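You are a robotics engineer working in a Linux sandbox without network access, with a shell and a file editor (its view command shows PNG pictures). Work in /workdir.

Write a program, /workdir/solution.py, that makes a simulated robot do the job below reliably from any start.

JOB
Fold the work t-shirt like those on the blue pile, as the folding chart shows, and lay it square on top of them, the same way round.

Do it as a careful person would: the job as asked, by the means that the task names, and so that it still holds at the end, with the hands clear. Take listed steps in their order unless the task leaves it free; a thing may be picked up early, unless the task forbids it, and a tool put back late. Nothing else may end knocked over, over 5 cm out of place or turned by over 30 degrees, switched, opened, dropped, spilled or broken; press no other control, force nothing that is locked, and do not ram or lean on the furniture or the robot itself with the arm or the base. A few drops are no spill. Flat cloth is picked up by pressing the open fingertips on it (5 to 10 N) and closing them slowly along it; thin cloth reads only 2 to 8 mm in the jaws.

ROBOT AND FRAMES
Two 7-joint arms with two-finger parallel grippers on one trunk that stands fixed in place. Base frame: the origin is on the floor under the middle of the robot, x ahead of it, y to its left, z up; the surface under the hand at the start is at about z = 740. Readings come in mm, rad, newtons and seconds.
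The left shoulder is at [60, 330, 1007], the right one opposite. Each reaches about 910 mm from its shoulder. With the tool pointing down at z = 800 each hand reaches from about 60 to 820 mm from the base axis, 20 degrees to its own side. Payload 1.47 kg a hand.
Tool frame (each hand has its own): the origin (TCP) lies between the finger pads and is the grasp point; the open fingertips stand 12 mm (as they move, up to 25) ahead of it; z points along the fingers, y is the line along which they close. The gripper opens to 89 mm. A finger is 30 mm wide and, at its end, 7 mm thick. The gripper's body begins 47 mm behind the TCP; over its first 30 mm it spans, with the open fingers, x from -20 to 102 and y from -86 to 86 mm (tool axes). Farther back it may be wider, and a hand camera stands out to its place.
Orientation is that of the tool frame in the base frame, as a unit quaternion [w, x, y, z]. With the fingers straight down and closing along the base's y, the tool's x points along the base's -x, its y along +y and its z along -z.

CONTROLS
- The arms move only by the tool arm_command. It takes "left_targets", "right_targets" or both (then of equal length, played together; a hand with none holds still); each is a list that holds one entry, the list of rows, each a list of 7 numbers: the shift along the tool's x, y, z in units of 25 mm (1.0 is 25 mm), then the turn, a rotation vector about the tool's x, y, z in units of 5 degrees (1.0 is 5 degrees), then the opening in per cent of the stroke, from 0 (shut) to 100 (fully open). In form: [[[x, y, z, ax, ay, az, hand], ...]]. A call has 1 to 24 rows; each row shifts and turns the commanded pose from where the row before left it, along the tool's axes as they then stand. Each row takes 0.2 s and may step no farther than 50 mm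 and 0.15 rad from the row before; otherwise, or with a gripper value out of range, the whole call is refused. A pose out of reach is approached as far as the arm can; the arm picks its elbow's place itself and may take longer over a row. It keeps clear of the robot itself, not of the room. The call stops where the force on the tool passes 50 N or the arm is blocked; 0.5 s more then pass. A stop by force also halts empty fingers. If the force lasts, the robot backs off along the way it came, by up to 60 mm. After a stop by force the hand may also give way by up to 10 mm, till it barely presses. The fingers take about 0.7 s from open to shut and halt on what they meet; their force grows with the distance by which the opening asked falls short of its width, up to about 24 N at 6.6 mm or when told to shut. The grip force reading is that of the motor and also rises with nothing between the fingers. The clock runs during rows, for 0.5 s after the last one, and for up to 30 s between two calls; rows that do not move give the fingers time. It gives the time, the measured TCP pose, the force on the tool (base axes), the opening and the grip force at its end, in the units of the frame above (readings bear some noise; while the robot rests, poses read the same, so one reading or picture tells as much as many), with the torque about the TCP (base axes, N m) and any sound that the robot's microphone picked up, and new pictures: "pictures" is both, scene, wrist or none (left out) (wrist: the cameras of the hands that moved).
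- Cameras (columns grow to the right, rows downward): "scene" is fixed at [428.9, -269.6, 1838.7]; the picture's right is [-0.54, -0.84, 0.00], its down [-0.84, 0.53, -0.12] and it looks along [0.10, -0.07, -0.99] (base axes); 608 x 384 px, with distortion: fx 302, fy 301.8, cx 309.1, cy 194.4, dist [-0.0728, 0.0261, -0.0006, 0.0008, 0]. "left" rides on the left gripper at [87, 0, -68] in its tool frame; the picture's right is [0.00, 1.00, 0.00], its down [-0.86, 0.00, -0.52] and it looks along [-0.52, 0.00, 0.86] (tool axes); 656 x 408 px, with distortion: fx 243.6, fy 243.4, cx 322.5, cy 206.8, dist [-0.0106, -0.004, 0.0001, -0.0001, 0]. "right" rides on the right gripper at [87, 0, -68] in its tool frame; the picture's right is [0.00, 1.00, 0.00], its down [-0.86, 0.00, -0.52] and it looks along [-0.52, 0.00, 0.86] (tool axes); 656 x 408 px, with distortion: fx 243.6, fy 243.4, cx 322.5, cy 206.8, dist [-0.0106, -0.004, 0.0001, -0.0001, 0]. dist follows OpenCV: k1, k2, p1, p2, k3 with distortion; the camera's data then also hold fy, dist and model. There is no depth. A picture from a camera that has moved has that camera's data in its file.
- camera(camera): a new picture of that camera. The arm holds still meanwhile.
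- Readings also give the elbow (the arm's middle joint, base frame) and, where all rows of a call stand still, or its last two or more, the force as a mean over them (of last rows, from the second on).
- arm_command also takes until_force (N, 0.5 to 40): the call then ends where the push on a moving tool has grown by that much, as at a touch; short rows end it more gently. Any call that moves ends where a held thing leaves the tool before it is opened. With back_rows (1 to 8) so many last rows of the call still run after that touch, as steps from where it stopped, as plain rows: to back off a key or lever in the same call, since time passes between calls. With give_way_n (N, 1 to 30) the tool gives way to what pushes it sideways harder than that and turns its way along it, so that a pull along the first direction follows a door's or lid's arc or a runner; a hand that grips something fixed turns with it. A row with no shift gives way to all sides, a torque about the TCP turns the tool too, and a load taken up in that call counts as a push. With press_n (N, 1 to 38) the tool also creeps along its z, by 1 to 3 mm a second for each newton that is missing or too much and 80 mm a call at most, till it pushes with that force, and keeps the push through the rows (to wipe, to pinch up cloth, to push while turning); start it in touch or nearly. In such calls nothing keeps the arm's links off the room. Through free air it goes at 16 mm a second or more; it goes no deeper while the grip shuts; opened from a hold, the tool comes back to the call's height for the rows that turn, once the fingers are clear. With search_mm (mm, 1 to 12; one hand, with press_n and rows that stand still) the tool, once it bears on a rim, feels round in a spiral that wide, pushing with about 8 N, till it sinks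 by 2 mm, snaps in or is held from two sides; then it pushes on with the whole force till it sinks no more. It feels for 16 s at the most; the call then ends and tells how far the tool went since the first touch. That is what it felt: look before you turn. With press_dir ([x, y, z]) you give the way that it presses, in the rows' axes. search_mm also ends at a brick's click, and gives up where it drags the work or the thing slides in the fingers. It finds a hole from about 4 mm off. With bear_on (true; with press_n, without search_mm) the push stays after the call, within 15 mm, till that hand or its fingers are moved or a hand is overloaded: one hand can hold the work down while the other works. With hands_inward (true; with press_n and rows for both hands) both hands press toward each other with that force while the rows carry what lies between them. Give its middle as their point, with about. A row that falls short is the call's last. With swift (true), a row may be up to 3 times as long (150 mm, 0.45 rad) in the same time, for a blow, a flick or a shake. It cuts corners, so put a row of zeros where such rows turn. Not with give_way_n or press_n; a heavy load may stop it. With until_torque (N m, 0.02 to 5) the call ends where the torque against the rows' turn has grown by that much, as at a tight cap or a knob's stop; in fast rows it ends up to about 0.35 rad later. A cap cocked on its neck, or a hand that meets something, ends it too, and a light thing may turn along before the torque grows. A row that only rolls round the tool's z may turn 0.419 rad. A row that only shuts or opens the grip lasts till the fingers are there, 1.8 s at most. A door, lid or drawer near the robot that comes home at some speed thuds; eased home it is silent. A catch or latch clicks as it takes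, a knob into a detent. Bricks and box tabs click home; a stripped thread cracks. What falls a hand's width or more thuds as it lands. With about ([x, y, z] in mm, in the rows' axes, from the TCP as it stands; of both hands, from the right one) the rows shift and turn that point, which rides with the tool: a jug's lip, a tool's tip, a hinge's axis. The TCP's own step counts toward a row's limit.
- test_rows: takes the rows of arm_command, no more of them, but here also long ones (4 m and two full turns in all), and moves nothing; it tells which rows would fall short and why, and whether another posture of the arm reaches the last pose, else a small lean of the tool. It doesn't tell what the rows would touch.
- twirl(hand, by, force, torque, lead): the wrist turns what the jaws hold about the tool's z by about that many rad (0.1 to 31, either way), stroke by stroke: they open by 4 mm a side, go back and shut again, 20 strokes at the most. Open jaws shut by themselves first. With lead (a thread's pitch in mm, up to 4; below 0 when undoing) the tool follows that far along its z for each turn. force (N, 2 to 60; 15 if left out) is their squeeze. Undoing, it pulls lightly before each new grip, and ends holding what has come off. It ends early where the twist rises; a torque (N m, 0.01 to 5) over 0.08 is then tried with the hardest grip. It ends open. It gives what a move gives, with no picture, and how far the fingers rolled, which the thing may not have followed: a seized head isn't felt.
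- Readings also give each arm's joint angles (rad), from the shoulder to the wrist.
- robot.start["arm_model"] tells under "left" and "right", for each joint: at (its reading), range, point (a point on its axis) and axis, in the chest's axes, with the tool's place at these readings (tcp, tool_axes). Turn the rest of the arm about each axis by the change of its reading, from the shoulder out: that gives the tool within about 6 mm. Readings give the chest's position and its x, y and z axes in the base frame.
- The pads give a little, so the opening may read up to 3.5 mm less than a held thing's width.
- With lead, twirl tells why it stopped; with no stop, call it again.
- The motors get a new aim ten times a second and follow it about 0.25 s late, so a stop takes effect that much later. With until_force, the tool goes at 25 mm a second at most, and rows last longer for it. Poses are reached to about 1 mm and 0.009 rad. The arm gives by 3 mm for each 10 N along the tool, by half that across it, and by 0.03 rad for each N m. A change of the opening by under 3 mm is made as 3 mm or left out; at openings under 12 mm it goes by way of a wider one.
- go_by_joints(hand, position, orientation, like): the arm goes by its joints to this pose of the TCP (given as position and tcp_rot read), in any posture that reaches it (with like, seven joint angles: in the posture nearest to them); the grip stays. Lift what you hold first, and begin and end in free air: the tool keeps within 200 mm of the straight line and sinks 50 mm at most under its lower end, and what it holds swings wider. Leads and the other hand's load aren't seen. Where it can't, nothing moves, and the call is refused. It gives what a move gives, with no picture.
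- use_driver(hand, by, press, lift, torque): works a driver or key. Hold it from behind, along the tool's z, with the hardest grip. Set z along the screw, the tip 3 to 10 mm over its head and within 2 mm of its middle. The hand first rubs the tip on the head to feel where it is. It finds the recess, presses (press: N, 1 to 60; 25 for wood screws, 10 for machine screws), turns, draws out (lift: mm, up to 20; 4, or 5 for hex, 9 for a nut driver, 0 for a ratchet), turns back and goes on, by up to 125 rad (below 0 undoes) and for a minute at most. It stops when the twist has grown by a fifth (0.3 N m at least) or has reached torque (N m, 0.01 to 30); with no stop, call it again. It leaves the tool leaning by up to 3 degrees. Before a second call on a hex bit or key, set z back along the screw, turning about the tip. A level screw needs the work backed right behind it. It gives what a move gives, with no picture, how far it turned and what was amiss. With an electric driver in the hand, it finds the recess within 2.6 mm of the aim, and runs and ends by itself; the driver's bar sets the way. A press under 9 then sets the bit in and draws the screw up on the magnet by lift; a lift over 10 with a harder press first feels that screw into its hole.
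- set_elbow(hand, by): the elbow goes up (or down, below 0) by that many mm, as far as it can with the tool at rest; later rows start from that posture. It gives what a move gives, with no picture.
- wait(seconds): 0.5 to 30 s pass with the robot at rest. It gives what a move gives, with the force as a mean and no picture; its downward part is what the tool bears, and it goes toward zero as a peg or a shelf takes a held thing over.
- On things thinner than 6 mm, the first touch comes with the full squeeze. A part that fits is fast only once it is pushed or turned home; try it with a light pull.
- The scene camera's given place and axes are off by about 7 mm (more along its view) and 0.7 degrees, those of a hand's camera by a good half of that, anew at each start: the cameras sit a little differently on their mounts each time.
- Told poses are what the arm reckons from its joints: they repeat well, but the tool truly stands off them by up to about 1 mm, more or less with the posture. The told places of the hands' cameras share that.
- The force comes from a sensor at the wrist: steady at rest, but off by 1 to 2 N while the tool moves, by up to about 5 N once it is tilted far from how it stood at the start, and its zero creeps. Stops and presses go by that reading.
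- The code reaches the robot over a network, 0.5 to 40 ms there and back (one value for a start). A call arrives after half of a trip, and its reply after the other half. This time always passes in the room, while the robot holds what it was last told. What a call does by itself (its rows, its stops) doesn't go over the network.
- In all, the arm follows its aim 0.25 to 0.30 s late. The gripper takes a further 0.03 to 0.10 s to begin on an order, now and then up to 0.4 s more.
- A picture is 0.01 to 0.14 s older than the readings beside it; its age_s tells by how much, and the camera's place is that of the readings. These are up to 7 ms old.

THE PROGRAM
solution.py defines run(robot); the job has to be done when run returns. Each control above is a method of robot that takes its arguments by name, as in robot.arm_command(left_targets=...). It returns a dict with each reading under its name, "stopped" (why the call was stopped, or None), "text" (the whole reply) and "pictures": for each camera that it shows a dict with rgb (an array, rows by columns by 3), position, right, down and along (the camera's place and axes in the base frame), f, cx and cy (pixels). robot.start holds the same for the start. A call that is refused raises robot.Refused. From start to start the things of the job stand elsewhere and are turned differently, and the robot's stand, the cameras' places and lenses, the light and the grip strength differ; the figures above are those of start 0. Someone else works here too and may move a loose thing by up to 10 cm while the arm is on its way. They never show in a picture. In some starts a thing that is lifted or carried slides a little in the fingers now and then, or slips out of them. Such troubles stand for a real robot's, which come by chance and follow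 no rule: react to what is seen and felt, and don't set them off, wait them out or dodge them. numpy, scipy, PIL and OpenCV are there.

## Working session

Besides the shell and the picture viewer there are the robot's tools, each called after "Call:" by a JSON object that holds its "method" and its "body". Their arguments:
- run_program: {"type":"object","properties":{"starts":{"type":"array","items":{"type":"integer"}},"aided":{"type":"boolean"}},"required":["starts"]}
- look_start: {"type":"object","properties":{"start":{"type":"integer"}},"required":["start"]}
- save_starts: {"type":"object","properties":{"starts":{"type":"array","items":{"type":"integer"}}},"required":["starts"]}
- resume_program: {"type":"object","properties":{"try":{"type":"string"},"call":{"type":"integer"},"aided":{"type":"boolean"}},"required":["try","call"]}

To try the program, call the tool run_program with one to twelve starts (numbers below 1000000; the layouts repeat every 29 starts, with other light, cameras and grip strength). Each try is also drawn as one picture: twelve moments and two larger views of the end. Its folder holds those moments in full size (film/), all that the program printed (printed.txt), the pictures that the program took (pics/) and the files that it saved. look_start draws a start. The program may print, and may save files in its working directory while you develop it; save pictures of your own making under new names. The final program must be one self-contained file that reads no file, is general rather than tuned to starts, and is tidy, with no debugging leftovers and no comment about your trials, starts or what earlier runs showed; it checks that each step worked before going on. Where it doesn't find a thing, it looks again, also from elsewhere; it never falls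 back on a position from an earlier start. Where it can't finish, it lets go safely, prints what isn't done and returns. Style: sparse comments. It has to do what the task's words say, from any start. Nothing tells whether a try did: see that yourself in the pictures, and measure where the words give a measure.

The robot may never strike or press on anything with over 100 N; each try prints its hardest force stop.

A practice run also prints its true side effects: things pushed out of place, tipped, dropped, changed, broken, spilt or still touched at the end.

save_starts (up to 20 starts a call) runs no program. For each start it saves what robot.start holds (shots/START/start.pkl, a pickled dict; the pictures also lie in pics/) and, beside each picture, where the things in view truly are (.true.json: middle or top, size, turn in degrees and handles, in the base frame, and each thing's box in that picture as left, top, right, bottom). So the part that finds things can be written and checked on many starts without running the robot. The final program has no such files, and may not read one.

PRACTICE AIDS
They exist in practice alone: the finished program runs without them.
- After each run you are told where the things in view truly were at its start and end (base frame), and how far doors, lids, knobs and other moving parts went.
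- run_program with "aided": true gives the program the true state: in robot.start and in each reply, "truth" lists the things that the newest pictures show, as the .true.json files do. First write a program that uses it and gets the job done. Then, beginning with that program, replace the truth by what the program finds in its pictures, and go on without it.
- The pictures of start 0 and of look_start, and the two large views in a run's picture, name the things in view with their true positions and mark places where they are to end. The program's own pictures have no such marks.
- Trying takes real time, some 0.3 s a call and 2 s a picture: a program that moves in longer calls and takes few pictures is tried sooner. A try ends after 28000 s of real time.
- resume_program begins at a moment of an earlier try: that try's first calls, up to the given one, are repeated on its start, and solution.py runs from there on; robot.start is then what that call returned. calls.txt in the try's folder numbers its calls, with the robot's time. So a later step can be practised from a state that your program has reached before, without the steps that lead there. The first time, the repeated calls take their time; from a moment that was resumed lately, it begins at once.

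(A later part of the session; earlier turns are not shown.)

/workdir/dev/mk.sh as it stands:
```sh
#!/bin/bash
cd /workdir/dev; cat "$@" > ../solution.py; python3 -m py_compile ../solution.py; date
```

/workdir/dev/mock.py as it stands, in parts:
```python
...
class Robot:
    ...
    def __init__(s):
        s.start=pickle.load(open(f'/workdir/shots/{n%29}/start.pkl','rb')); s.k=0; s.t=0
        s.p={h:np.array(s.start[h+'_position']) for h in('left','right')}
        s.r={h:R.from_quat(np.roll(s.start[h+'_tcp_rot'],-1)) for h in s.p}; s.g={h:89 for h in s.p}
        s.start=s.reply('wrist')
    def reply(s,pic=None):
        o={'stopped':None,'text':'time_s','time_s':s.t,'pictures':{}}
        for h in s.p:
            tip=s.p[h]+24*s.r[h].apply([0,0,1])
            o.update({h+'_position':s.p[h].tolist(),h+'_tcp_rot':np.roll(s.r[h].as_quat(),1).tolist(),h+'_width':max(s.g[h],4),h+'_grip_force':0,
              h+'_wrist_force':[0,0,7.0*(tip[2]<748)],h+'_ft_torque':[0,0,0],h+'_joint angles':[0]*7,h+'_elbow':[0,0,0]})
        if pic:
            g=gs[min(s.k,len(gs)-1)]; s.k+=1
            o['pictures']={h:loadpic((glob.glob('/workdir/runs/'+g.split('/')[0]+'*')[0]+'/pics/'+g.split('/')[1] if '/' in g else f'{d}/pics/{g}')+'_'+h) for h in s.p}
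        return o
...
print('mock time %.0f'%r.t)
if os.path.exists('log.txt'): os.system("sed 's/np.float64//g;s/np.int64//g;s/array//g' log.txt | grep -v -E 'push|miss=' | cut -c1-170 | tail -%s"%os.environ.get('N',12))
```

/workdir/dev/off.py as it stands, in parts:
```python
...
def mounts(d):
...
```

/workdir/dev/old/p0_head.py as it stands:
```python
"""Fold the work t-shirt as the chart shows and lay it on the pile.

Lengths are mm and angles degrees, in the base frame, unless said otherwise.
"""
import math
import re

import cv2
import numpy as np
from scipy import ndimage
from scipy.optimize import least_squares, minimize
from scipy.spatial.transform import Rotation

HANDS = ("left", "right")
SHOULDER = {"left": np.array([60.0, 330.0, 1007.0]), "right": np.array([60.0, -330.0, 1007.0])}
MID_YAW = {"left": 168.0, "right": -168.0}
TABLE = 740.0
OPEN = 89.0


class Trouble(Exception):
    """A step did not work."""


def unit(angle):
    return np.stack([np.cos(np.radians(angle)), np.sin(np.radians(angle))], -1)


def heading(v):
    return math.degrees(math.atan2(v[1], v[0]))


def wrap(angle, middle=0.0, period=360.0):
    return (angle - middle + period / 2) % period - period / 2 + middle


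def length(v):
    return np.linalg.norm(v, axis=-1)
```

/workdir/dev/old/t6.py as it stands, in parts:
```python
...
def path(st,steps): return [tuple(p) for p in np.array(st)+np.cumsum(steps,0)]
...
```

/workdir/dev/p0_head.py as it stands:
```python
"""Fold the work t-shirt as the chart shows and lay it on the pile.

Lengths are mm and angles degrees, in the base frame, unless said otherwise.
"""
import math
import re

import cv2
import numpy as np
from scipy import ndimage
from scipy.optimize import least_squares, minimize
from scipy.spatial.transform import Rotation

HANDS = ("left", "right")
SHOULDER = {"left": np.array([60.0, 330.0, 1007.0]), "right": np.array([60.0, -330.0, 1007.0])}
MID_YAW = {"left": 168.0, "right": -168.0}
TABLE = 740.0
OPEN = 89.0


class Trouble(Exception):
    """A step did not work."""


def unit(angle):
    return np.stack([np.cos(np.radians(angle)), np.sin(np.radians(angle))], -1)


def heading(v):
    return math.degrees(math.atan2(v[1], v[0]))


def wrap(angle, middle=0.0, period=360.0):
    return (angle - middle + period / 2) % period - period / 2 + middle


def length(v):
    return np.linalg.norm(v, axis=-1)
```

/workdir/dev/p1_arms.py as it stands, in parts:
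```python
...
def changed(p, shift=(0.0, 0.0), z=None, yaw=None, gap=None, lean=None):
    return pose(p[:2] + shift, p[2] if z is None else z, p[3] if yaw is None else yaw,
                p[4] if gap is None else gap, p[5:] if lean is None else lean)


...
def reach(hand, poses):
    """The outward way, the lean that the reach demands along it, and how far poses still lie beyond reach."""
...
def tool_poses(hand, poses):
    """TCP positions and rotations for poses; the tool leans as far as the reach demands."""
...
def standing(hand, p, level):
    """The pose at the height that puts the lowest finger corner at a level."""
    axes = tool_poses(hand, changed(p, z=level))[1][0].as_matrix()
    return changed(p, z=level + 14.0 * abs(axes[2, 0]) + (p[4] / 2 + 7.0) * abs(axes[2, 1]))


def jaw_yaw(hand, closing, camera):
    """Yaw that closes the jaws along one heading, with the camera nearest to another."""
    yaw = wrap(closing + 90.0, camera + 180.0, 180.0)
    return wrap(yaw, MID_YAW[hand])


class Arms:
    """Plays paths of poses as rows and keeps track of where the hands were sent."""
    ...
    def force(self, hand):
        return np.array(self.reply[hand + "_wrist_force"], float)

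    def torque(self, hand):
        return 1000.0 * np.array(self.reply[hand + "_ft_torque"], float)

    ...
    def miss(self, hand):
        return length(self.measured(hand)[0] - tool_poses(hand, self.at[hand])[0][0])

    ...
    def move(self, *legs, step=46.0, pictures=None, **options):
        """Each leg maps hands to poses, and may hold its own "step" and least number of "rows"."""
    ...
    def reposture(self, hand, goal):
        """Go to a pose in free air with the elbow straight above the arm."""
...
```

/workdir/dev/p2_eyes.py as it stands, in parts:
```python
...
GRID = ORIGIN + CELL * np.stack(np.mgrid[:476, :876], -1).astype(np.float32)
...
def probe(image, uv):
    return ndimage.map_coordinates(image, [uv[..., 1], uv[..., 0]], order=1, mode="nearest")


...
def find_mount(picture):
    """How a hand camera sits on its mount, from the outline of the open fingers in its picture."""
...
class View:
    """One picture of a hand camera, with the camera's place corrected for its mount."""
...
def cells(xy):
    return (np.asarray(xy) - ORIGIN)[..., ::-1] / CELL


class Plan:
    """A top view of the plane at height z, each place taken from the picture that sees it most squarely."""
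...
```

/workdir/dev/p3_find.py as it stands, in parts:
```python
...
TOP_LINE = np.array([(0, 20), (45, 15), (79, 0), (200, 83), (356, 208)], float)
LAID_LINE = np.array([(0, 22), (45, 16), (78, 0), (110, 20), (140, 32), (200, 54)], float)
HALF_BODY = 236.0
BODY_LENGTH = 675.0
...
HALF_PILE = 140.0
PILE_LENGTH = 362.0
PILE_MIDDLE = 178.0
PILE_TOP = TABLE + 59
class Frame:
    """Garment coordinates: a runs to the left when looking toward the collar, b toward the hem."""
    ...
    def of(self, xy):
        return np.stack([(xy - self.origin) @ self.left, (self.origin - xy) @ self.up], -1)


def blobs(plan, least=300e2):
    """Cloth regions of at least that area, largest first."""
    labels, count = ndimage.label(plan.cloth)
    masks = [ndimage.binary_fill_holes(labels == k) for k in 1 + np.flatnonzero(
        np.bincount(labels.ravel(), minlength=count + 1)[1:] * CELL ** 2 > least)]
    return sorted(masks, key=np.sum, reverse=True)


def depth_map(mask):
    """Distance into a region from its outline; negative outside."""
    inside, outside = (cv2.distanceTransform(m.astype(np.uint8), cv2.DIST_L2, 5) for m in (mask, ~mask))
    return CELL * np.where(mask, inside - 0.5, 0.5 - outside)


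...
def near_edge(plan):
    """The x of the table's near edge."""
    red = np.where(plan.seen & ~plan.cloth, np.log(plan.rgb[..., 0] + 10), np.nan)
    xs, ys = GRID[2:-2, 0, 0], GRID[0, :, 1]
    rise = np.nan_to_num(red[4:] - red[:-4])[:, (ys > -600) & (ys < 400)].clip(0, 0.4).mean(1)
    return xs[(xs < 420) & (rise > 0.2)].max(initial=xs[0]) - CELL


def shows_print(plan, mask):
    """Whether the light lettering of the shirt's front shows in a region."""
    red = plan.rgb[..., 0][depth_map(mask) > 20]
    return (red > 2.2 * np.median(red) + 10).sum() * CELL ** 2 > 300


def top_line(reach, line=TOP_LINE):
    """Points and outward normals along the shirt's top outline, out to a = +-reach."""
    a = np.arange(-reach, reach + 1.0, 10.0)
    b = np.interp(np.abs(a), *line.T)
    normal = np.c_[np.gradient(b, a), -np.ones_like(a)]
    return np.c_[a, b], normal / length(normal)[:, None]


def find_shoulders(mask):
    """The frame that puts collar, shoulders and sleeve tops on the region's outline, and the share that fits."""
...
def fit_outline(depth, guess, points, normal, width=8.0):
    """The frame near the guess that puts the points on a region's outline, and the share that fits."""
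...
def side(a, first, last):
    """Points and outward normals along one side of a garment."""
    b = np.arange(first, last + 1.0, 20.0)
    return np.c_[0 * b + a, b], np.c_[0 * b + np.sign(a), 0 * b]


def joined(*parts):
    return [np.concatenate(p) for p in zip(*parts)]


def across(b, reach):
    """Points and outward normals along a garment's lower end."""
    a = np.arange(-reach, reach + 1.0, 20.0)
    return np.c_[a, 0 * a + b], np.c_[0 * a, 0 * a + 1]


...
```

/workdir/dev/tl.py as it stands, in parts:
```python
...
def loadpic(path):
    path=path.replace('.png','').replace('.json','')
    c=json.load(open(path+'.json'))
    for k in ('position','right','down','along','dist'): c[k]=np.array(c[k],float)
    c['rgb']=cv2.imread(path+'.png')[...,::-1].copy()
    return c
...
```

View /workdir/v/b.png

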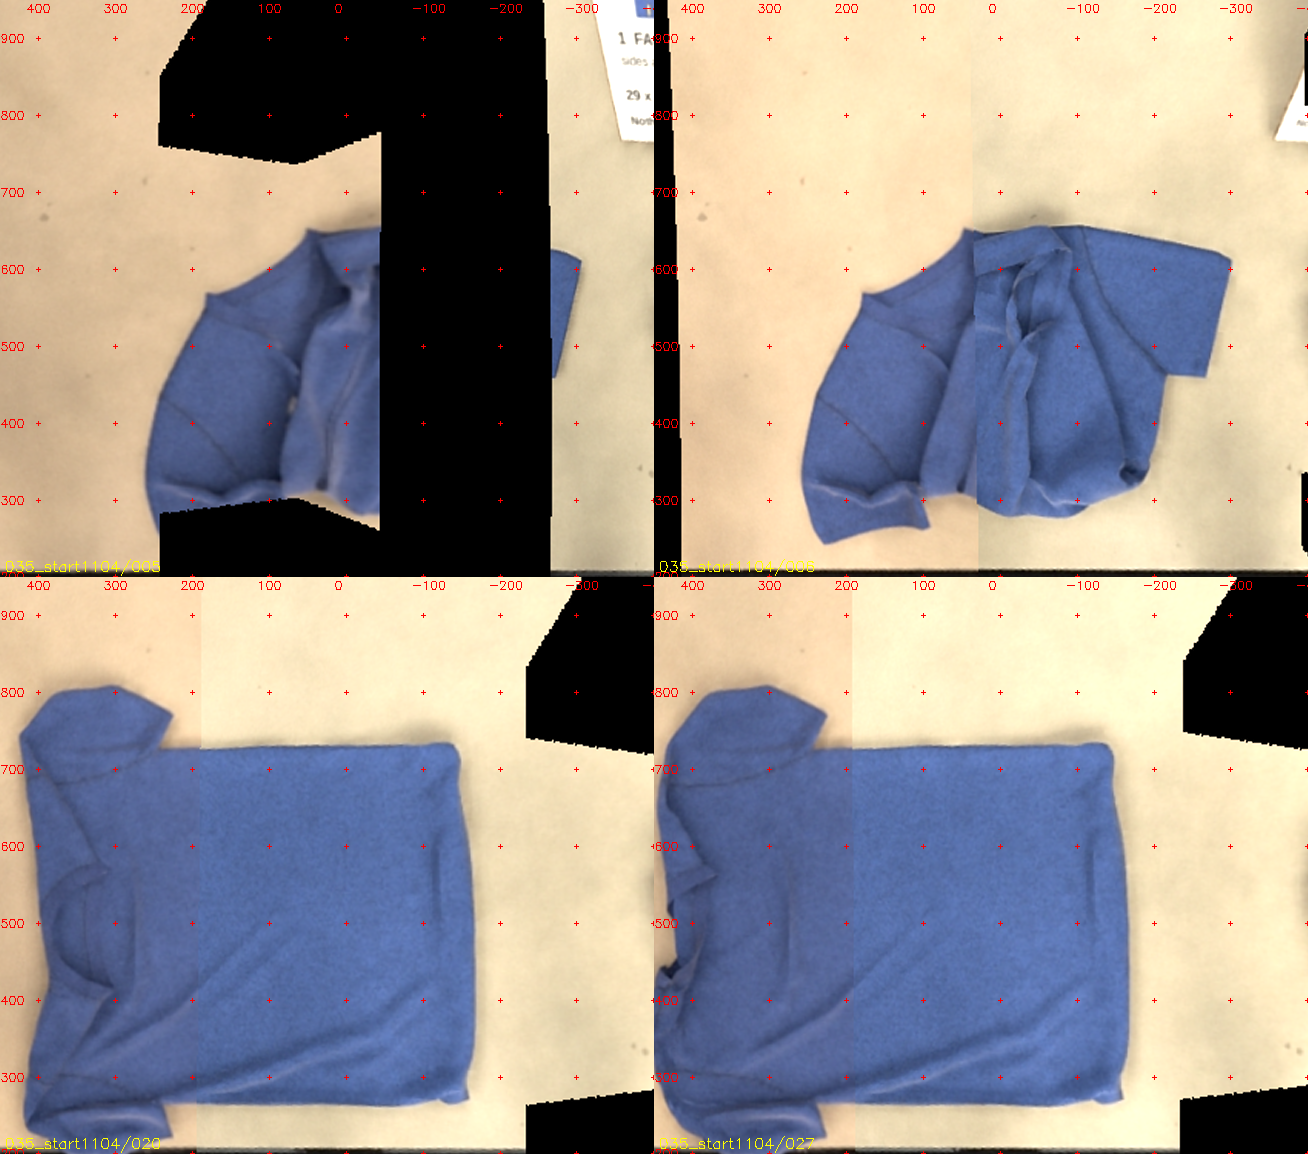

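```bash
cd /workdir/dev
cat > p4_hands.py <<'EOF'
# ---------------------------------------------------------------- handling cloth

class Pinch:
    """A pinch at an edge: the inner finger pins the cloth, the outer one slides up to it along the table.

    Far from the shoulder the jaws are skewed so that the tool can lean for reach with both fingers down.
    """

    def __init__(self, hand, edge, inward, camera, gap=45.0, deep=35.0, rise=2.0, scoop=3.0):
        self.hand, self.edge, self.outward = hand, edge, -inward
        self.spot, self.rise, self.level = edge + deep * inward, rise, TABLE - 2.5
        skew, tilt = np.mgrid[-60:61:5, -32:33:2].reshape(2, -1)
        ways, asides = unit(heading(inward) + skew), tilt[:, None] * unit(heading(inward) + skew + 90)
        gaps = np.minimum(gap / np.cos(np.radians(skew)), max(gap, 70.0))
        first = [pose(self.spot - w * g / 2, TABLE, 0, g, a + w * math.degrees(rise / g))
                 for w, g, a in zip(ways, gaps, asides)]
        last = [pose(self.spot, TABLE, 0, 0, a + w * scoop) for w, a in zip(ways, asides)]
        lacking = np.maximum(reach(hand, first)[1], 0) + np.maximum(reach(hand, last)[1], 0)
        best = (np.hypot(skew / 2.5, tilt) + 20 * lacking).argmin()
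        self.inward, self.aside, self.gap, self.skew = ways[best], asides[best], gaps[best], skew[best]
        # Sliding outward under load close to the shoulder would wedge the arm.
        radial = self.spot - SHOULDER[hand][:2]
        self.wedges = length(radial) < 470 and radial @ self.inward > 0.5 * length(radial)
        self.give, self.ease, self.scoop = (0.3, 1.0, 0.0) if self.wedges else (0.0, 0.0, scoop)
        self.grip = self.spot - self.give * self.gap * self.inward
        self.yaw = jaw_yaw(hand, heading(inward), camera) + self.skew

    def pose(self, share=1.0, wiggle=0.0):
        """The pose with a share of the first gap left."""
        gap = share * self.gap
        lean = min(math.atan(self.rise / (gap + 7)), max(math.atan(self.rise / (self.gap + 7)), math.radians(self.scoop)))
        middle = self.spot - self.inward * (gap / 2 + (1 - share) * self.give * self.gap)
        leaning = pose(middle, 0, self.yaw + wiggle, gap, math.degrees(max(lean, -0.1)) * self.inward + self.aside)
        return standing(self.hand, leaning, self.level + (1 - share) * self.ease)

    def balance(self, push, torque):
        """Corrects height and lean from what the wrist feels; tells whether both fingers bore well."""
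        inner = 0.5 + (torque[0] * self.inward[1] - torque[1] * self.inward[0]) / max(push, 2.0) / (self.gap + 7)
        change = 0.0 if push < 2 else 1.4 if inner > 0.8 else -0.9 if inner < 0.1 else 0.0
        self.rise += change
        self.level = max(self.level + np.clip(0.3 * (push - PRESS), -2.5, 6.0) - 0.5 * max(change, 0), TABLE - 6)
        return not change and abs(push - PRESS) < 4


class Worker:
    """Looking and the basic moves with cloth."""

    def __init__(self, robot):
        self.arms = Arms(robot)
        self.mounts = dict.fromkeys(HANDS)
        self.offset = np.zeros(2)
        self.views()

    def views(self):
        pictures = self.arms.reply["pictures"]
        for h in HANDS:
            if h in pictures and self.mounts[h] is None and self.arms.gap(h) > OPEN - 1:
                self.mounts[h] = find_mount(pictures[h])
        return [View(pictures[h], np.zeros(6) if self.mounts[h] is None else self.mounts[h], self.arms.gap(h))
                for h in HANDS if h in pictures]

    def lookout(self, hand, xy):
        return pose(xy + self.offset, 1190, wrap(-90, MID_YAW[hand]), OPEN, (0, 14))

    def look(self, **places):
        """Pictures from the hands, high over their places."""
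        at = self.arms.at
        self.arms.move({h: changed(at[h], z=max(at[h][2], 900)) for h in places},
                       {h: self.lookout(h, xy) for h, xy in places.items()}, {"rows": 2}, pictures="wrist")
        return self.views()

    def pinch(self, *pinches, least=1.8, watch=True):
        """Press the open fingertips on the cloth and close them along it, till each holds at least that much."""
        arms = self.arms

        def above(height):
            return {p.hand: changed(p.pose(), z=p.pose()[2] + height) for p in pinches}

        arms.move(above(80), above(40) | {"rows": 2}, pictures="wrist" if watch else None)
        if any(arms.miss(p.hand) > 8 for p in pinches):
            raise Trouble("a hand cannot reach the cloth")
        if watch:
            depth = depth_map(Plan(self.views()).cloth)
            for p in pinches:
                outline_along(depth, p.edge, p.outward, 22.0)
        free = {p.hand: (arms.force(p.hand)[2], arms.torque(p.hand)) for p in pinches}
        arms.move(above(8), above(0) | {"rows": 2})
        for _ in range(4):
            if all([p.balance(arms.force(p.hand)[2] - free[p.hand][0], arms.torque(p.hand) - free[p.hand][1])
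                    for p in pinches]):
                break
            arms.move(above(0) | {"rows": 2})
        arms.move(*[{p.hand: p.pose(share, 1.5 * (k % 2)) for p in pinches}
                    for k, share in enumerate([1, 0.8, 0.6, 0.4, 0.2, 0, 0, 0])],
                  **({"press_n": PRESS} if any(p.wedges for p in pinches) else {}))
        self.check_grip([p.hand for p in pinches], least)

    def check_grip(self, hands, least=0.8):
        for h in hands:
            if self.arms.gap(h) < least:
                raise Trouble(f"the {h} hand holds too little cloth")

    def swing(self, goals, height):
        """Carry what the hands hold over to the goals in an arc."""
        starts = {h: self.arms.at[h] for h in goals}
        legs = []
        for turn in np.linspace(0, math.pi, 7)[1:]:
            share, up = (1 - math.cos(turn)) / 2, [0, 0, height * math.sin(turn), 0, 0, 0, 0]
            legs.append({h: p + share * (goals[h] - p) + up for h, p in starts.items()})
        self.arms.move(*legs, step=25)

    def release(self, hands, way, follow):
        """Open the hands and draw them off along a way, then up."""
        def gone(by, rise):
            return {h: changed(self.arms.at[h], by * way, z=self.arms.at[h][2] + rise, gap=40) for h in hands}

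        self.arms.move(gone(0, 0) | {"rows": 2}, gone(follow, 5) | {"step": 25}, gone(follow + 10, 90))

    def smooth_off(self, way, follow, z):
        """Open both hands ahead of the trailing finger, which then strokes the held end flat."""
        def gone(by, height):
            return {h: changed(self.arms.at[h], (by + 22) * way, z=height, gap=50) for h in HANDS}

        self.arms.move(gone(0, z) | {"rows": 3}, gone(follow, z) | {"step": 22}, gone(follow + 10, z + 90))

    def let_go(self):
        """Set down whatever the hands hold, open them and lift them clear."""
        arms = self.arms
        holding = [h for h in HANDS if arms.at[h][4] == 0 and arms.gap(h) > 0.8]
        if any(arms.at[h][2] > PILE_TOP + 30 for h in holding):
            arms.move({h: changed(arms.at[h], z=TABLE + 25) for h in holding}, until_force=8)
        eased = {h: changed(p, z=p[2] + 4, gap=max(p[4], 45)) for h, p in arms.at.items()}
        arms.move(eased | {"rows": 3}, {h: changed(p, z=max(p[2], 950)) for h, p in eased.items()})


EOF
cat > p5_job.py <<'EOF'
# ---------------------------------------------------------------- the job

FOLD = 135.0
HEM_FOLD = 135.0
HEM_TO = 120.0
GRIP = (70.0, 50.0, 36.0)
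DRAG_IN = 0.0
SPREAD = 0.0
LOOK_OFFSETS = ((0, 0), (50, -40), (-40, -60))
FAR, NEAR = -1, 1


class Folder(Worker):
    """Each step looks first: it returns True if its work is done, else it does it and is called again."""

    def __init__(self, robot):
        super().__init__(robot)
        self.shirt = self.pile = self.home = self.plan = self.near = None
        self.round = 0

    def achieve(self, step, *args):
        """Repeats a step till it is done; after trouble the hands let go and look from elsewhere."""
        offsets = list(LOOK_OFFSETS)
        for self.round in range(6):
            self.offset = np.array(offsets[0], float)
            try:
                if step(*args):
                    return
            except Trouble as trouble:
                offsets.pop(0)
                if not offsets:
                    raise
                print(f"Trying again: {trouble}.")
                self.let_go()
            self.plan = None
        raise Trouble("repeating the step does not help")

    def look_at_shirt(self, top):
        if self.plan is None:
            F = self.shirt
            self.plan = Plan(self.look(left=np.minimum(F.at(0, top), (np.inf, 340)), right=F.at(0, top + 360)))
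        axis = cells(self.shirt.at(0, np.arange(100, 300, 10)))
        return next((m for m in blobs(self.plan) if probe(m.astype(float), axis).mean() > 0.5), None)

    def survey(self, top=200):
        """The shirt's region and its depth map."""
        mask = self.look_at_shirt(top)
        if mask is None:
            raise Trouble("the shirt is not where it was laid")
        return mask, depth_map(mask)

    def refit(self, depth, least, *parts):
        frame, share = fit_outline(depth, self.shirt, *joined(*parts))
        if share < least:
            raise Trouble("the shirt does not lie flat")
        self.shirt = frame
        return frame

    def side_at(self, depth, s, b):
        """The a of the shirt's outline on one side."""
        F = self.shirt
        return F.of(outline_along(depth, F.at(s * FOLD, b), s * F.left, 150))[0]

    def end_at(self, depth, a, b, way):
        """The b of the shirt's outline near a place, toward the collar (way 1) or the hem (-1)."""
        F = self.shirt
        return F.of(outline_along(depth, F.at(a, b), way * F.up, 120))[1]

    def centre(self, depth, last):
        """Sets the shirt's frame between its folded sides, which have to be straight down to b = last."""
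        F, bs = self.shirt, np.linspace(70, last, 12)
        near, far = (np.array([self.side_at(depth, s, b) for b in bs]) for s in (NEAR, FAR))
        if np.percentile(np.abs(near - far - 2 * FOLD), 80) > 45:
            raise Trouble("the sides are not folded straight")
        slope, a = least_squares(lambda v: v[0] * bs + v[1] - (near + far) / 2, [0, 0], loss="soft_l1", f_scale=3).x
        self.shirt = F = Frame(F.at(a, 0), F.angle - math.degrees(slope))
        top = np.median([self.end_at(depth, a, 20, 1) - np.interp(abs(a), *LAID_LINE.T) for a in range(-100, 101, 10)])
        self.shirt = Frame(F.at(0, top), F.angle)
        return self.shirt

    def find_things(self):
        """Looks over the whole table; gives the shirt's region."""
        arms, first = self.arms, {"right": (480, -560), "left": (520, 420)}
        arms.move({h: changed(arms.at[h], z=1150) for h in HANDS})
        for h, xy in first.items():
            arms.reposture(h, self.lookout(h, xy))
        views = self.look(**first) + self.look(left=(560, 150), right=(560, -210))
        plan = Plan(views)
        self.near = near_edge(plan)
        self.pile, share = find_pile(views, PILE_TOP - 20)
        if share < 0.55:
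            raise Trouble("the pile is not to be seen")
        for mask in blobs(plan):
            if probe(mask.astype(float), cells([self.pile.at(0, PILE_MIDDLE)]))[0] < 0.5:
                return mask
        raise Trouble("the shirt is not to be seen")

    def spread(self):
        """Takes the shirt by the shoulders and lays it out face down, with the collar to the left."""
        if self.shirt is not None and self.round < 3:
            mask, depth = self.survey()
            if shows_print(self.plan, mask):
                raise Trouble("the shirt lies face up")
            sides = [side(s * HALF_BODY, 340, 620) for s in (FAR, NEAR)[:1 + (self.near < 260)]]
            self.refit(depth, 0.55, across(BODY_LENGTH, 120), *sides)
            return True
        mask = self.find_things()
        F, share = find_shoulders(mask)
        if share < 0.45:
            raise Trouble("the shirt's shoulders are not to be seen")
        flip, depth, pinches = 1 if self.shirt is None else -1, depth_map(mask), []
        for h, s in (("left", flip), ("right", -flip)):
            out = unit(F.angle + s * 14)
            edge = outline_along(depth, F.at(s * 235, np.interp(235, *TOP_LINE.T)), out)
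            pinches.append(Pinch(h, edge, -out, F.angle + flip * 90, deep=37))
        self.arms.move({p.hand: changed(p.pose(), z=950) for p in pinches})
        self.pinch(*pinches)
        self.lay(*pinches)

    def lay(self, left, right):
        half, bearing = length(left.spot - right.spot) / 2, heading(left.spot - right.spot)

        def both(middle, angle, z, slack=1, twist=0, splay=0):
            return {p.hand: pose(middle + s * (half - slack) * unit(angle), z, angle + s * (180 + twist) + p.skew, 0,
                                 s * splay * unit(angle)) for p, s in ((left, 1), (right, -1))}

        x, hang, turning = 490 if self.near < 225 else 505, BODY_LENGTH - 96, abs(bearing) > 40
        top = TABLE + hang + 40
        first = SHOULDER["left"][1] - math.sqrt(825 ** 2 - (x + half - SHOULDER["left"][0]) ** 2)
        last = first + hang + 5
        self.arms.move(both((left.spot + right.spot) / 2, bearing, 830, slack=4), both((520, 50), 90 * turning, 1130),
                       both((500, 30), 60 * turning, top - 20), both((x, -40), 30 * turning, top + 10, twist=10),
                       both((x, first + 40), 0, top + 10, twist=10), both((x, first), 0, top, twist=10) | {"step": 15},
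                       {"rows": 6})
        self.shirt = Frame((x, last + 96), 90)
        self.arms.move(both((x, first + 45), 0, top - 50, twist=10), both((x, last - 200), 0, 935, twist=10, splay=30),
                       both((x, last), 0, TABLE + 16, slack=0, twist=10, splay=30), step=40)
        self.release(HANDS, unit(90), 20)

    def open_shoulders(self):
        """Brushes the shoulders flat where they have fallen back over the shirt, while one hand holds it down."""
        (_, depth), F = self.survey(), self.shirt
        top = np.interp(128, *LAID_LINE.T)
        lacks = {a: self.end_at(depth, a, 70, 1) - top for a in (FAR * 128, NEAR * 128)}
        legs = [leg for a, lack in lacks.items() if lack > max(20, 10 * self.round) for leg in self.sweep(a, top, lack)]
        if not legs:
            self.refit(depth, 0.35, top_line(190, LAID_LINE), side(-HALF_BODY, 340, 620))
            return True
        self.arms.reposture("right", changed(legs[0]["right"], z=950))
        self.arms.move(*legs)

    def sweep(self, a, top, lack):
        F, first, low = self.shirt, top + 2 * lack + 20, TABLE + 6.5 - 0.5 * min(self.round, 2)
        hold = standing("right", pose(F.at(0.8 * a, 450), 0, -180, 0, 12 * F.up), TABLE + 0.5)
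        off, high = {"right": changed(hold, z=800)}, low + 0.14 * lack

        def brush(b, z, lean):
            return {"left": pose(F.at(a, b), z, 180, 0, lean * F.up)}

        return [brush(first + 5, 800, 10) | off, brush(first + 5, 770, 10) | {"right": changed(hold, z=hold[2] + 8)},
                brush(first, low + 1, 10) | {"right": hold, "rows": 2}, brush(top + 1.6 * lack, low, 10) | {"step": 25},
                brush(top + 0.9 * lack, high, 5) | {"step": 25}, brush(top - 25, high - 2, -10) | {"step": 25},
                brush(top - 35, 800, 0) | off]

    def fold_side(self, s):
        """Folds one side in by shoulder and hem; the far side also draws the shirt fully onto the table."""
        (_, depth), F = self.survey(), self.shirt
        if all(s * self.side_at(depth, s, b) < FOLD + 45 for b in (400, 500, 600)):
            if s == FAR:
                self.refit(depth, 0.45, top_line(130, LAID_LINE), side(-(FOLD + 2 * HEM_FOLD) / 3, 330, 620))
            return True
        out, G = s * F.left, F
        lines = FOLD + 5, HEM_FOLD + 2 if s == FAR else self.side_at(depth, FAR, 610) + 2 * HEM_FOLD - 3
        pinches = [Pinch("left", F.at(s * 240, 125), -out, 90, gap=40, rise=0),
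                   Pinch("right", F.at(self.side_at(depth, s, 610), 610), -out, 90)]
        self.pinch(*pinches, watch=False)
        if s == FAR:
            by = {"left": 565 - F.at(0, 125)[0], "right": max(515, self.near + 265) - F.at(0, 610)[0]}
            at = self.arms.at
            self.arms.move({h: changed(at[h], z=TABLE + 10) for h in HANDS},
                           {h: changed(at[h], (by[h] + 18) * out, z=TABLE + 10) for h in HANDS}, step=20)
            chest, hem = F.at(0, 125) + by["left"] * out, F.at(0, 610) + by["right"] * out
            self.shirt = G = Frame(chest + 125 * unit(heading(chest - hem)), heading(chest - hem))
        goals = {}
        for p, stretch, line in zip(pinches, (3, -3), lines):
            a, b = F.of((p.spot + p.grip) / 2)
            goals[p.hand] = pose(G.at(2 * s * line - a, b - stretch), TABLE + 12, p.yaw + G.angle - F.angle, 0)
        self.swing(goals, 40)
        self.release(HANDS, -out, 35)

    def fold_sleeves(self):
        (mask, _), F = self.survey(), self.shirt
        points, done = F.of(GRID[mask & (GRID[..., 0] > self.near + 25)]), True
        for s in (FAR, NEAR):
            a, b = points[(points[:, 1] < 380) & (s * points[:, 0] > FOLD + 20 + 8 * self.round)].T
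            if len(a) < 20:
                continue
            tip, line, done = (s * a).max(), 2 * FOLD - 216, False
            b = b[s * a > tip - 30].mean()
            p = Pinch("left", F.at(s * tip, b), -s * F.left, 90)
            self.pinch(p, least=1.0)
            self.swing({"left": pose(F.at(s * (2 * line - tip + 35), b), TABLE + 15, p.yaw, 0)}, 0.6 * (tip - line - 29))
            self.release(["left"], -s * F.left, 35)
        return done

    def end_pinches(self, depth, b, inset, **how):
        """Pinches at both corners of the end that lies near b."""
        F, pinches = self.shirt, []
        for h, s in (("left", FAR), ("right", NEAR)):
            a = self.side_at(depth, s, b - 40) - s * inset
            pinches.append(Pinch(h, F.at(a, self.end_at(depth, a, b, -1)), F.up, 0, **how))
        return pinches

    def fold_hem(self):
        """Lifts the hem, draws the shirt toward the middle of the table and lays the hem below the collar."""
        (mask, depth), F, arms = self.survey(200 if self.round == 0 else 100), self.shirt, self.arms
        if np.percentile(F.of(GRID[mask])[:, 1], 99) < 500:
            self.centre(depth, 320)
            if not all(abs(self.end_at(depth, a, PILE_LENGTH, -1) - PILE_LENGTH) < 40 for a in (-100, 0, 100)):
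                raise Trouble("the folded shirt has not the length of the others")
            return True
        F = self.centre(depth, 620)
        pinches = self.end_pinches(depth, BODY_LENGTH, 30, gap=62, deep=50, rise=5, scoop=10)
        for p in pinches[::-1]:
            arms.reposture(p.hand, changed(p.pose(), z=980))
        self.pinch(*pinches, least=3.0)
        middle, held = np.mean([F.of(p.spot) for p in pinches], 0)

        def both(frame, b, z, shift=0, lean=0):
            return {p.hand: pose(frame.at(F.of(p.spot)[0] + shift, b), z, p.yaw, 0, lean * F.up * (p.hand == "right"))
                    for p in pinches}

        arms.move(both(F, held, 800), both(F, held - 15, 1080, 15, 25), both(F, held - 215, 1000, 15, 25), {"rows": 2},
                  step=30, pictures="wrist")
        self.check_grip(HANDS)
        cloth = Plan(self.views()).cloth
        a, b = F.of(GRID[cloth]).T
        guess = Frame(F.at(0, np.percentile(b[(np.abs(a) < 100) & (b > 0)], 0.1)), F.angle)
        G, _ = fit_outline(depth_map(cloth), guess, *joined(top_line(130, LAID_LINE), side(FOLD, 70, 200), side(-FOLD, 70, 200)))
        self.shirt = G = Frame(G.at(0, 60) + 60 * F.up, F.angle)
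        arms.move(both(G, HEM_TO + 140, 935, -middle, 25), both(G, HEM_TO + 50, 850, -middle, 25),
                  both(G, HEM_TO, TABLE + 25, -middle, 12), step=30)
        self.smooth_off(F.up, 60, TABLE + 18)

    def look_at_pile(self, loaded):
        """Finds the pile anew, with or without the folded shirt on it."""
        self.views_of_pile = self.look(right=self.pile.at(0, PILE_MIDDLE) - (0, 55))
        pile, share = find_pile(self.views_of_pile, PILE_TOP + (10 if loaded else -20), self.pile.angle)
        if share < (0.25 if loaded else 0.6):
            raise Trouble("the pile is not to be seen")
        self.pile = pile
        return pile

    def slide_pile(self, goal, loaded):
        """Slides the pile sideways by its lowest shirt."""
        P, arms = self.look_at_pile(loaded), self.arms
        aside, along = goal.of(P.at(0, PILE_MIDDLE)) - (0, PILE_MIDDLE)
        if abs(aside) < 28 and abs(along) < 40 and abs(wrap(P.angle - goal.angle)) < 12:
            return True
        s = -np.sign(aside)

        def pusher(frame, off, z):
            return {"right": pose(frame.at(-s * (HALF_PILE + 15 + off), PILE_MIDDLE), z, frame.angle - 180 - s * 90, OPEN,
                                  s * (18 if loaded and s < 0 else 8) * frame.left)}

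        arms.move(pusher(P, 35, 1000), pusher(P, 35, PILE_TOP + 45))
        if arms.move(pusher(P, 35, TABLE + 9), until_force=8)["stopped"]:
            raise Trouble("the hand met something beside the pile")
        self.pile = goal
        arms.move(pusher(P, 5, TABLE + 9), pusher(goal, 5, TABLE + 9), step=25)
        arms.move(pusher(goal, 35, TABLE + 10), pusher(goal, 35, 950))

    def fetch_pile(self):
        """Brings the pile to where both hands reach over it."""
        if self.home is None:
            self.home = self.look_at_pile(False)
        x = self.home.at(0, PILE_MIDDLE)[0]
        spot = max(x + np.clip(470 - x, -50, 50), self.near + 200), self.shirt.at(0, PILE_LENGTH)[1] - 250
        return self.slide_pile(Frame(spot + PILE_MIDDLE * self.home.up, self.home.angle), False)

    def turn_over(self):
        """Lifts the shirt by its fold and lays it on the pile, collar first and face up."""
        mask, arms, P = self.look_at_shirt(100), self.arms, self.pile
        if mask is None:
            return True
        depth = depth_map(mask)
        F = self.centre(depth, 320)
        pinches = self.end_pinches(depth, PILE_LENGTH - 10, GRIP[2], gap=GRIP[0], deep=GRIP[1], rise=9, scoop=14)
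        for p in pinches:
            arms.reposture(p.hand, changed(p.pose(), z=900))
        self.pinch(*pinches, least=5.0)
        middle, held = np.mean([F.of(p.spot) for p in pinches], 0)
        turn, hang = wrap(P.angle + 180 - F.angle, 90), held + 8

        def both(place, share, z, lean=0):
            G = Frame(place, F.angle + share * turn)
            return {p.hand: pose(G.at((F.of(p.spot)[0] - middle) * (1 + share * SPREAD / 110), (1 - 2 * share) * (F.of(p.spot)[1] - held)), z,
                                 p.yaw + share * turn, 0, lean * G.up * (p.hand == "right")) for p in pinches}

        high, lifted, first = PILE_TOP + hang + 55, F.at(middle, held - 180), P.at(0, -20 - DRAG_IN)
        last = hang + (PILE_LENGTH - GRIP[1] - held) / 2 - 6
        arms.move(both(F.at(middle, held), 0, 800, 5), both(F.at(middle, held - 80), 0.1, 930, 25), both(lifted, 0.25, high, 25), step=30)
        self.check_grip(HANDS, 3.0)
        arms.move(*[both(lifted + t * (first - lifted) - (50 * math.sin(math.pi * t), 0), 0.25 + 0.75 * t, high, max(25 - 60 * t, 0))
                    for t in np.linspace(0.2, 1, 5)], {"rows": 4}, step=30)
        self.check_grip(HANDS, 3.0)
        arms.move(both(first, 1, PILE_TOP + hang), both(P.at(0, last - 90 - DRAG_IN), 1, PILE_TOP + 85), step=25)
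        arms.move(both(P.at(0, last - 25), 1, PILE_TOP + 35), both(P.at(0, last), 1, PILE_TOP + 17), step=20)
        self.smooth_off(-P.up, GRIP[1] + 15, PILE_TOP + 17)

    def work(self, steps):
        for what, *step in steps:
            self.achieve(*step)


def run(robot):
    folder = Folder(robot)
    steps = [("lay the shirt out face down", folder.spread), ("open its shoulders", folder.open_shoulders),
             ("fold the far side in", folder.fold_side, FAR), ("fold the near side in", folder.fold_side, NEAR),
             ("fold the sleeves in", folder.fold_sleeves), ("fold the hem up", folder.fold_hem),
             ("bring the pile within reach", folder.fetch_pile), ("turn the shirt over onto the pile", folder.turn_over)]
    folder.work(steps)
    folder.achieve(folder.slide_pile, folder.home, True)
EOF
sed -i 's/^OPEN = 89.0/OPEN = 89.0\nPRESS = 7.5/' p0_head.py
cat > dbg.py <<'EOF'


import time, json
T0 = time.time()
def log(*a):
    with open("log.txt", "a") as f:
        print(*a, file=f)

def things(r):
    t = r.get("truth") or []
    return t["things"] if isinstance(t, dict) else t

def note(A, tag, full=False):
    r = A.reply
    t = next((x for x in things(r) if x["name"] == "work t-shirt"), None)
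    log("%-8s t=%.0f real=%d" % (tag, r["time_s"], time.time() - T0), " | ".join("%s w=%.1f miss=%.1f" % (h[0], r[h + "_width"], A.miss(h)) for h in HANDS),
        *([np.array(t["own_corners"], int).tolist(), np.array(t["neck"], int).tolist(), t["top_z"]] if t else []))
    if full and t:
        log("   T", json.dumps({"tag": tag, "shirt": t, "pile": [x for x in things(r) if x["name"].startswith("folded")]}))

PIC = [0]
_send = Arms.send
def send(self, path, pictures, options):
    done = _send(self, path, pictures, options)
    for line in self.reply["text"].split("\n"):
        if not line.startswith(("time_s", "left_", "right_", "chest", "truth", "left joints", "right joints")):
            log("  !", "t=%.1f" % self.reply["time_s"], line[:220])
    if self.reply["stopped"] and "reach" not in self.reply["stopped"]:
        for h in path[0]:
            log("   stop", h, *[np.round(self.reply[h + k], 2).tolist() for k in ("_position", "_wrist_force", "_ft_torque", "_joint angles", "_elbow")], tool_poses(h, path[-1][h])[0].round())
    return done
Arms.send = send

def hook(cls, name, after=None, before=None):
    f = getattr(cls, name)
    def g(self, *a, **k):
        if before: before(self, *a, **k)
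        r = f(self, *a, **k)
        if after: after(self, r, *a, **k)
        return r
    g.__name__ = name
    setattr(cls, name, g)

fr = lambda F: "%s %.1f" % (F.origin.round(), F.angle)
hook(Worker, "check_grip", before=lambda W, *a, **k: note(W.arms, "grip"))
hook(Folder, "achieve", before=lambda W, step, *a: log("--", step.__name__, *[x for x in a if isinstance(x, int)], "t=%.0f" % W.arms.reply["time_s"]))
hook(Worker, "let_go", before=lambda W: log("LET GO", __import__("traceback").format_exc()[-330:]))
hook(Folder, "sweep", before=lambda W, a, top, lack: log("lack", a, round(lack)))
hook(Folder, "refit", after=lambda W, F, depth, least, *parts: log("refit", fr(F), round(fit_outline(depth, F, *joined(*parts))[1], 2)))
def after_centre(W, F, depth, last):
    log("centre", fr(F), [[round(W.side_at(depth, s, b)) for s in (1, -1)] for b in np.linspace(70, last, 5 if last > 400 else 3)],
        [round(W.end_at(depth, a, last + 45, -1)) for a in (-100, 0, 100)])
hook(Folder, "centre", after=after_centre)
_find_pile = find_pile
def find_pile(*a):
    P, s = _find_pile(*a)
    log("pile", P and (P.at(0, 178).round(), round(P.angle, 1)), round(s, 2))
    return P, s
def after_pile(W, P, loaded):
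    if loaded:
        note(W.arms, "on pile" if not getattr(W, "seen", 0) else "end", True)
        log("   P", json.dumps({"tag": "on pile" if not getattr(W, "seen", 0) else "end", "position": np.array(W.arms.reply["pictures"]["right"]["position"]).tolist()}))
        if not getattr(W, "seen", 0) and PROFILE:
            A, c = W.arms, P.at(0, 178)
            back = A.at["left"]
            A.move({"left": pose(c + (-30, 330), 950, 270, OPEN, (0, -45))})
            A.move({"left": pose(c + (0, 330), 830, 270, OPEN, (0, -45))}, {"rows": 2}, pictures="wrist")
            A.move({"left": pose(c + (-30, 330), 950, 270, OPEN, (0, -45))}, {"left": back})
        W.seen = 1
hook(Folder, "look_at_pile", after=after_pile)
def before_pinch(W, *ps, **k):
    log("pinch", [(p.spot.round().tolist(), int(p.skew)) for p in ps])
hook(Worker, "pinch", before=before_pinch)
_outline_along = outline_along
def outline_along(depth, start, way, span=70.0):
    if span != 22.0:
        return _outline_along(depth, start, way, span)
    try:
        log("   watch %.0f" % ((_outline_along(depth, start, way, 60) - start) @ way))
    except Trouble:
        log("   watch none")

PROFILE = True
STARTS = {1107: [406.6, 220.6, 1046.3], 1109: [427.7, 175.7, 1016.1], 1117: [433.9, 161.4, 1031.6], 1105: [423.5, 186.0, 1040.3], 1104: [370.8, 125.4, 1080.9], 1112: [446.1, 122.1, 1038.3], 1118: [446.0, 123.6, 986.3], 1110: [450.4, 106.7, 1013.7], 1119: [489.3, 214.8, 992.8], 1102: [382.6, 83.2, 1057.4], 1106: [427.4, 177.2, 1066.4], 1111: [618.9, 213.4, 982.7], 1101: [451.4, 102.1, 1042.9], 1113: [438.6, 147.5, 996.1], 1100: [451.4, 105.0, 1009.7], 1116: [444.0, 131.4, 1060.8], 1108: [405.4, 223.4, 1051.6], 1115: [436.7, 240.6, 1017.0], 1114: [441.4, 139.1, 1018.5], 1103: [442.5, 134.3, 984.6]}
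def start_no(robot):
    return min(STARTS.items(), key=lambda kv: length(np.array(kv[1]) - robot.start["left_position"]))[0]

_run = run
def run(robot):
    n = start_no(robot)
    log("start", n, VARIANTS.get(n))
    globals().update(VARIANTS.get(n, {}))
    try:
        _run(robot)
    except Exception:
        import traceback
        log(traceback.format_exc()[-700:])
        print("FAILED")
EOF
cat > var.py <<'EOF'
VARIANTS = {1108: {}, 1109: {}, 1110: dict(DRAG_IN=60), 1111: dict(DRAG_IN=60), 1112: dict(HEM_FOLD=122), 1113: dict(HEM_FOLD=122),
            1114: dict(HEM_FOLD=122, DRAG_IN=60), 1115: dict(GRIP=(78, 60, 26)), 1116: dict(GRIP=(78, 60, 26)), 1117: dict(SPREAD=5), 1118: dict(FOLD=128, HEM_FOLD=132, SPREAD=5), 1119: dict(FOLD=128, HEM_FOLD=132, DRAG_IN=60)}
EOF
./mk.sh p0_head.py p1_arms.py p2_eyes.py p3_find.py p4_hands.py p5_job.py dbg.py var.py; ls ../runs/035_start1104/pics | grep png | tr '\n' ' '
```

```text
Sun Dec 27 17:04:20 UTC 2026
000_left.png 000_right.png 000_scene.png 005_left.png 005_right.png 006_left.png 006_right.png 020_left.png 020_right.png 027_left.png 027_right.png 032_left.png 032_right.png 042_left.png 042_right.png 045_left.png 045_right.png 050_left.png 050_right.png 053_left.png 053_right.png 068_left.png 068_right.png 077_left.png 077_right.png 077_scene.png 083_right.png 084_right.png 092_right.png 093_left.png 093_right.png 102_left.png 102_right.png 104_left.png 104_right.png 105_left.png 105_right.png 109_right.png 111_left.png 112_left.png 
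```

```bash
cd /workdir/dev
python3 - <<'EOF'
s=open('p5_job.py').read()
a=s.index('    def spread(self):'); b=s.index('        mask = self.find_things()')
s=s[:a]+'''    def lies_spread(self):
        mask = self.look_at_shirt(200)
        if mask is None:
            return False
        if shows_print(self.plan, mask):
            raise Trouble("the shirt lies face up")
        # Where the table's edge is far from the robot, the near side hangs over it.
        sides = [side(s * HALF_BODY, 340, 620) for s in ((FAR, NEAR) if self.near < 260 else (FAR,))]
        return self.refit(depth_map(mask), across(BODY_LENGTH, 120), *sides) > 0.55

    def spread(self):
        """Takes the shirt by the shoulders and lays it out face down, with the collar to the left."""
        if self.shirt is not None and self.lies_spread():
            return True
'''+s[b:]
s=s.replace('''    def refit(self, depth, least, *parts):
        frame, share = fit_outline(depth, self.shirt, *joined(*parts))
        if share < least:
            raise Trouble("the shirt does not lie flat")
        self.shirt = frame
        return frame
''','''    def refit(self, depth, *parts):
        """Moves the shirt's frame to where parts of its outline fit, if they do; gives the share that fits."""
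        frame, share = fit_outline(depth, self.shirt, *joined(*parts))
        if share > 0.35:
            self.shirt = frame
        return share
''')
s=s.replace('''            self.refit(depth, 0.35, top_line(190, LAID_LINE), side(-HALF_BODY, 340, 620))
            return True''','''            if self.refit(depth, top_line(190, LAID_LINE), side(-HALF_BODY, 340, 620)) < 0.35:
                raise Trouble("the shirt does not lie flat")
            return True''')
s=s.replace("self.refit(depth, 0.45, top_line(130","self.refit(depth, top_line(130")
open('p5_job.py','w').write(s)
s=open('dbg.py').read()
s=s.replace('''after=lambda W, F, depth, least, *parts: log("refit", fr(F), round(fit_outline(depth, F, *joined(*parts))[1], 2)))''','''after=lambda W, r, *a: log("refit", fr(W.shirt), round(r, 2)))''')
open('dbg.py','w').write(s)
s=open('mock.py').read()
s=s.replace('''            o['pictures']={h:loadpic((glob.glob('/workdir/runs/'+g.split('/')[0]+'*')[0]+'/pics/'+g.split('/')[1] if '/' in g else f'{d}/pics/{g}')+'_'+h) for h in s.p}''','''            base=glob.glob('/workdir/runs/'+g.split('/')[0]+'*')[0]+'/pics/'+g.split('/')[1] if '/' in g else f'{d}/pics/{g}'
            o['pictures']={h:loadpic(base+'_'+h) for h in s.p if os.path.exists(base+'_'+h+'.png')}''')
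s=s.replace("max(s.g[h],4)","max(s.g[h],6)").replace("f'/workdir/shots/{n%29}/start.pkl'","f'/workdir/shots/{n if os.path.exists(f\"/workdir/shots/{n}\") else n%29}/start.pkl'")
s=s.replace("grep -v -E 'push|miss=' | cut","grep -v -E 'miss=|watch' | cut")
open('mock.py','w').write(s)
EOF
cat > b.sh <<'EOF'
#!/bin/bash
cd /workdir/dev; ./mk.sh p0_head.py p1_arms.py p2_eyes.py p3_find.py p4_hands.py p5_job.py dbg.py var.py
EOF
chmod +x b.sh; ./b.sh; N=70 python3 mock.py 035_start1104 "['000','005','006','006','020','027','032','045','053','053','053','068','068','077','093','083','084','092','093','093','109','109','111','084']"
```

```text
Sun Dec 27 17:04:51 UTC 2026
start 1104 None
-- spread t=0
pile (([ 451., -573.]), (11.2)) 0.92
pinch [([368.0, 222.0], 0), ([616.0, -158.0], 0)]
refit [491. 509.] 90.8 0.97
-- open_shoulders t=32
lack -128 77
lack 128 77
lack -128 41
refit [481. 494.] 92.1 0.71
-- fold_side -1 t=58
pinch [([690.0, 376.0], 0), ([701.0, -109.0], -5)]
refit [583. 514.] 85.1 0.96
-- fold_side 1 t=73
pinch [([368.0, 407.0], 0), ([334.0, -77.0], 0)]
-- fold_sleeves t=86
pinch [([733.0, 327.0], -5)]
pinch [([387.0, 378.0], 0)]
-- fold_hem t=110
centre [586. 512.] 83.7 [[145, -137], [137, -144], [144, -145], [145, -139], [140, -146]] [676, 672, 674]
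pinch [([631.0, -121.0], -15), ([410.0, -97.0], 0)]
centre [584. 385.] 79.7 [[145, -149], [147, -144], [148, -150]] [349, 353, 343]
-- fetch_pile t=130
pile (([ 451., -572.]), (11.3)) 0.91
pile (([ 451., -572.]), (11.2)) 0.91
pile (([ 401., -232.]), (12.9)) 0.91
pile (([ 405., -231.]), (13.1)) 0.65
pile (([ 405., -231.]), (13.1)) 0.65
pile (([ 392., -210.]), (15.5)) 0.4
LET GO , in slide_pile
    P, arms = self.look_at_pile(loaded), self.arms
              ~~~~~~~~~~~~~~~~~^^^^^^^^
  File "/workdir/solution.py", line 977, in g
    r = f(self, *a, **k)
  File "/workdir/solution.py", line 866, in look_at_pile
    raise Trouble("the pile is not to be seen")
<run_path>.Trouble: the pile is not to be seen

pile (([ 392., -210.]), (15.5)) 0.4
LET GO , in slide_pile
    P, arms = self.look_at_pile(loaded), self.arms
              ~~~~~~~~~~~~~~~~~^^^^^^^^
  File "/workdir/solution.py", line 977, in g
    r = f(self, *a, **k)
  File "/workdir/solution.py", line 866, in look_at_pile
    raise Trouble("the pile is not to be seen")
<run_path>.Trouble: the pile is not to be seen

Traceback (most recent call last):
  File "/workdir/solution.py", line 1033, in run
    _run(robot)
    ~~~~^^^^^^^
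  File "/workdir/solution.py", line 938, in run
    folder.work(steps)
    ~~~~~~~~~~~^^^^^^^
  File "/workdir/solution.py", line 929, in work
    self.achieve(*step)
    ~~~~~~~~~~~~^^^^^^^
  File "/workdir/solution.py", line 977, in g
    r = f(self, *a, **k)
  File "/workdir/solution.py", line 646, in achieve
    raise Trouble("repeating the step does not help")
<run_path>.Trouble: repeating the step does not help

Trying again: the pile is not to be seen.
Trying again: the pile is not to be seen.
FAILED
mock time 187
```

```bash
cd /workdir/dev
python3 - <<'EOF'
s=open('p5_job.py').read()
s=s.replace("if abs(aside) < 28 and abs(along) < 40 and","if abs(aside) < 28 and abs(along) < (40 if loaded else 80) and")
open('p5_job.py','w').write(s)
EOF
./b.sh; N=18 python3 mock.py 035_start1104 "['000','005','006','006','020','027','032','045','053','053','053','068','068','077','093','083','084','092','093','093','109','109','111','084']"
```

```text
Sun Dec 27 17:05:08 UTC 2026
pinch [([733.0, 327.0], -5)]
pinch [([387.0, 378.0], 0)]
-- fold_hem t=110
centre [586. 512.] 83.7 [[145, -137], [137, -144], [144, -145], [145, -139], [140, -146]] [676, 672, 674]
pinch [([631.0, -121.0], -15), ([410.0, -97.0], 0)]
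centre [584. 385.] 79.7 [[145, -149], [147, -144], [148, -150]] [349, 353, 343]
-- fetch_pile t=130
pile (([ 451., -572.]), (11.3)) 0.91
pile (([ 451., -572.]), (11.2)) 0.91
pile (([ 401., -232.]), (12.9)) 0.91
-- turn_over t=154
centre [585. 384.] 79.4 [[146, -149], [147, -144], [148, -151]] [348, 352, 343]
pinch [([644.0, 72.0], 0), ([422.0, 116.0], 0)]
-- slide_pile True t=182
pile (([ 395., -244.]), (12.3)) 0.6
   P {"tag": "on pile", "position": [402.8, -223.1, 1289.2]}
pile (([ 442., -581.]), (12.7)) 0.55
   P {"tag": "end", "position": [447.3, -558.6, 1287.8]}
mock time 202
```

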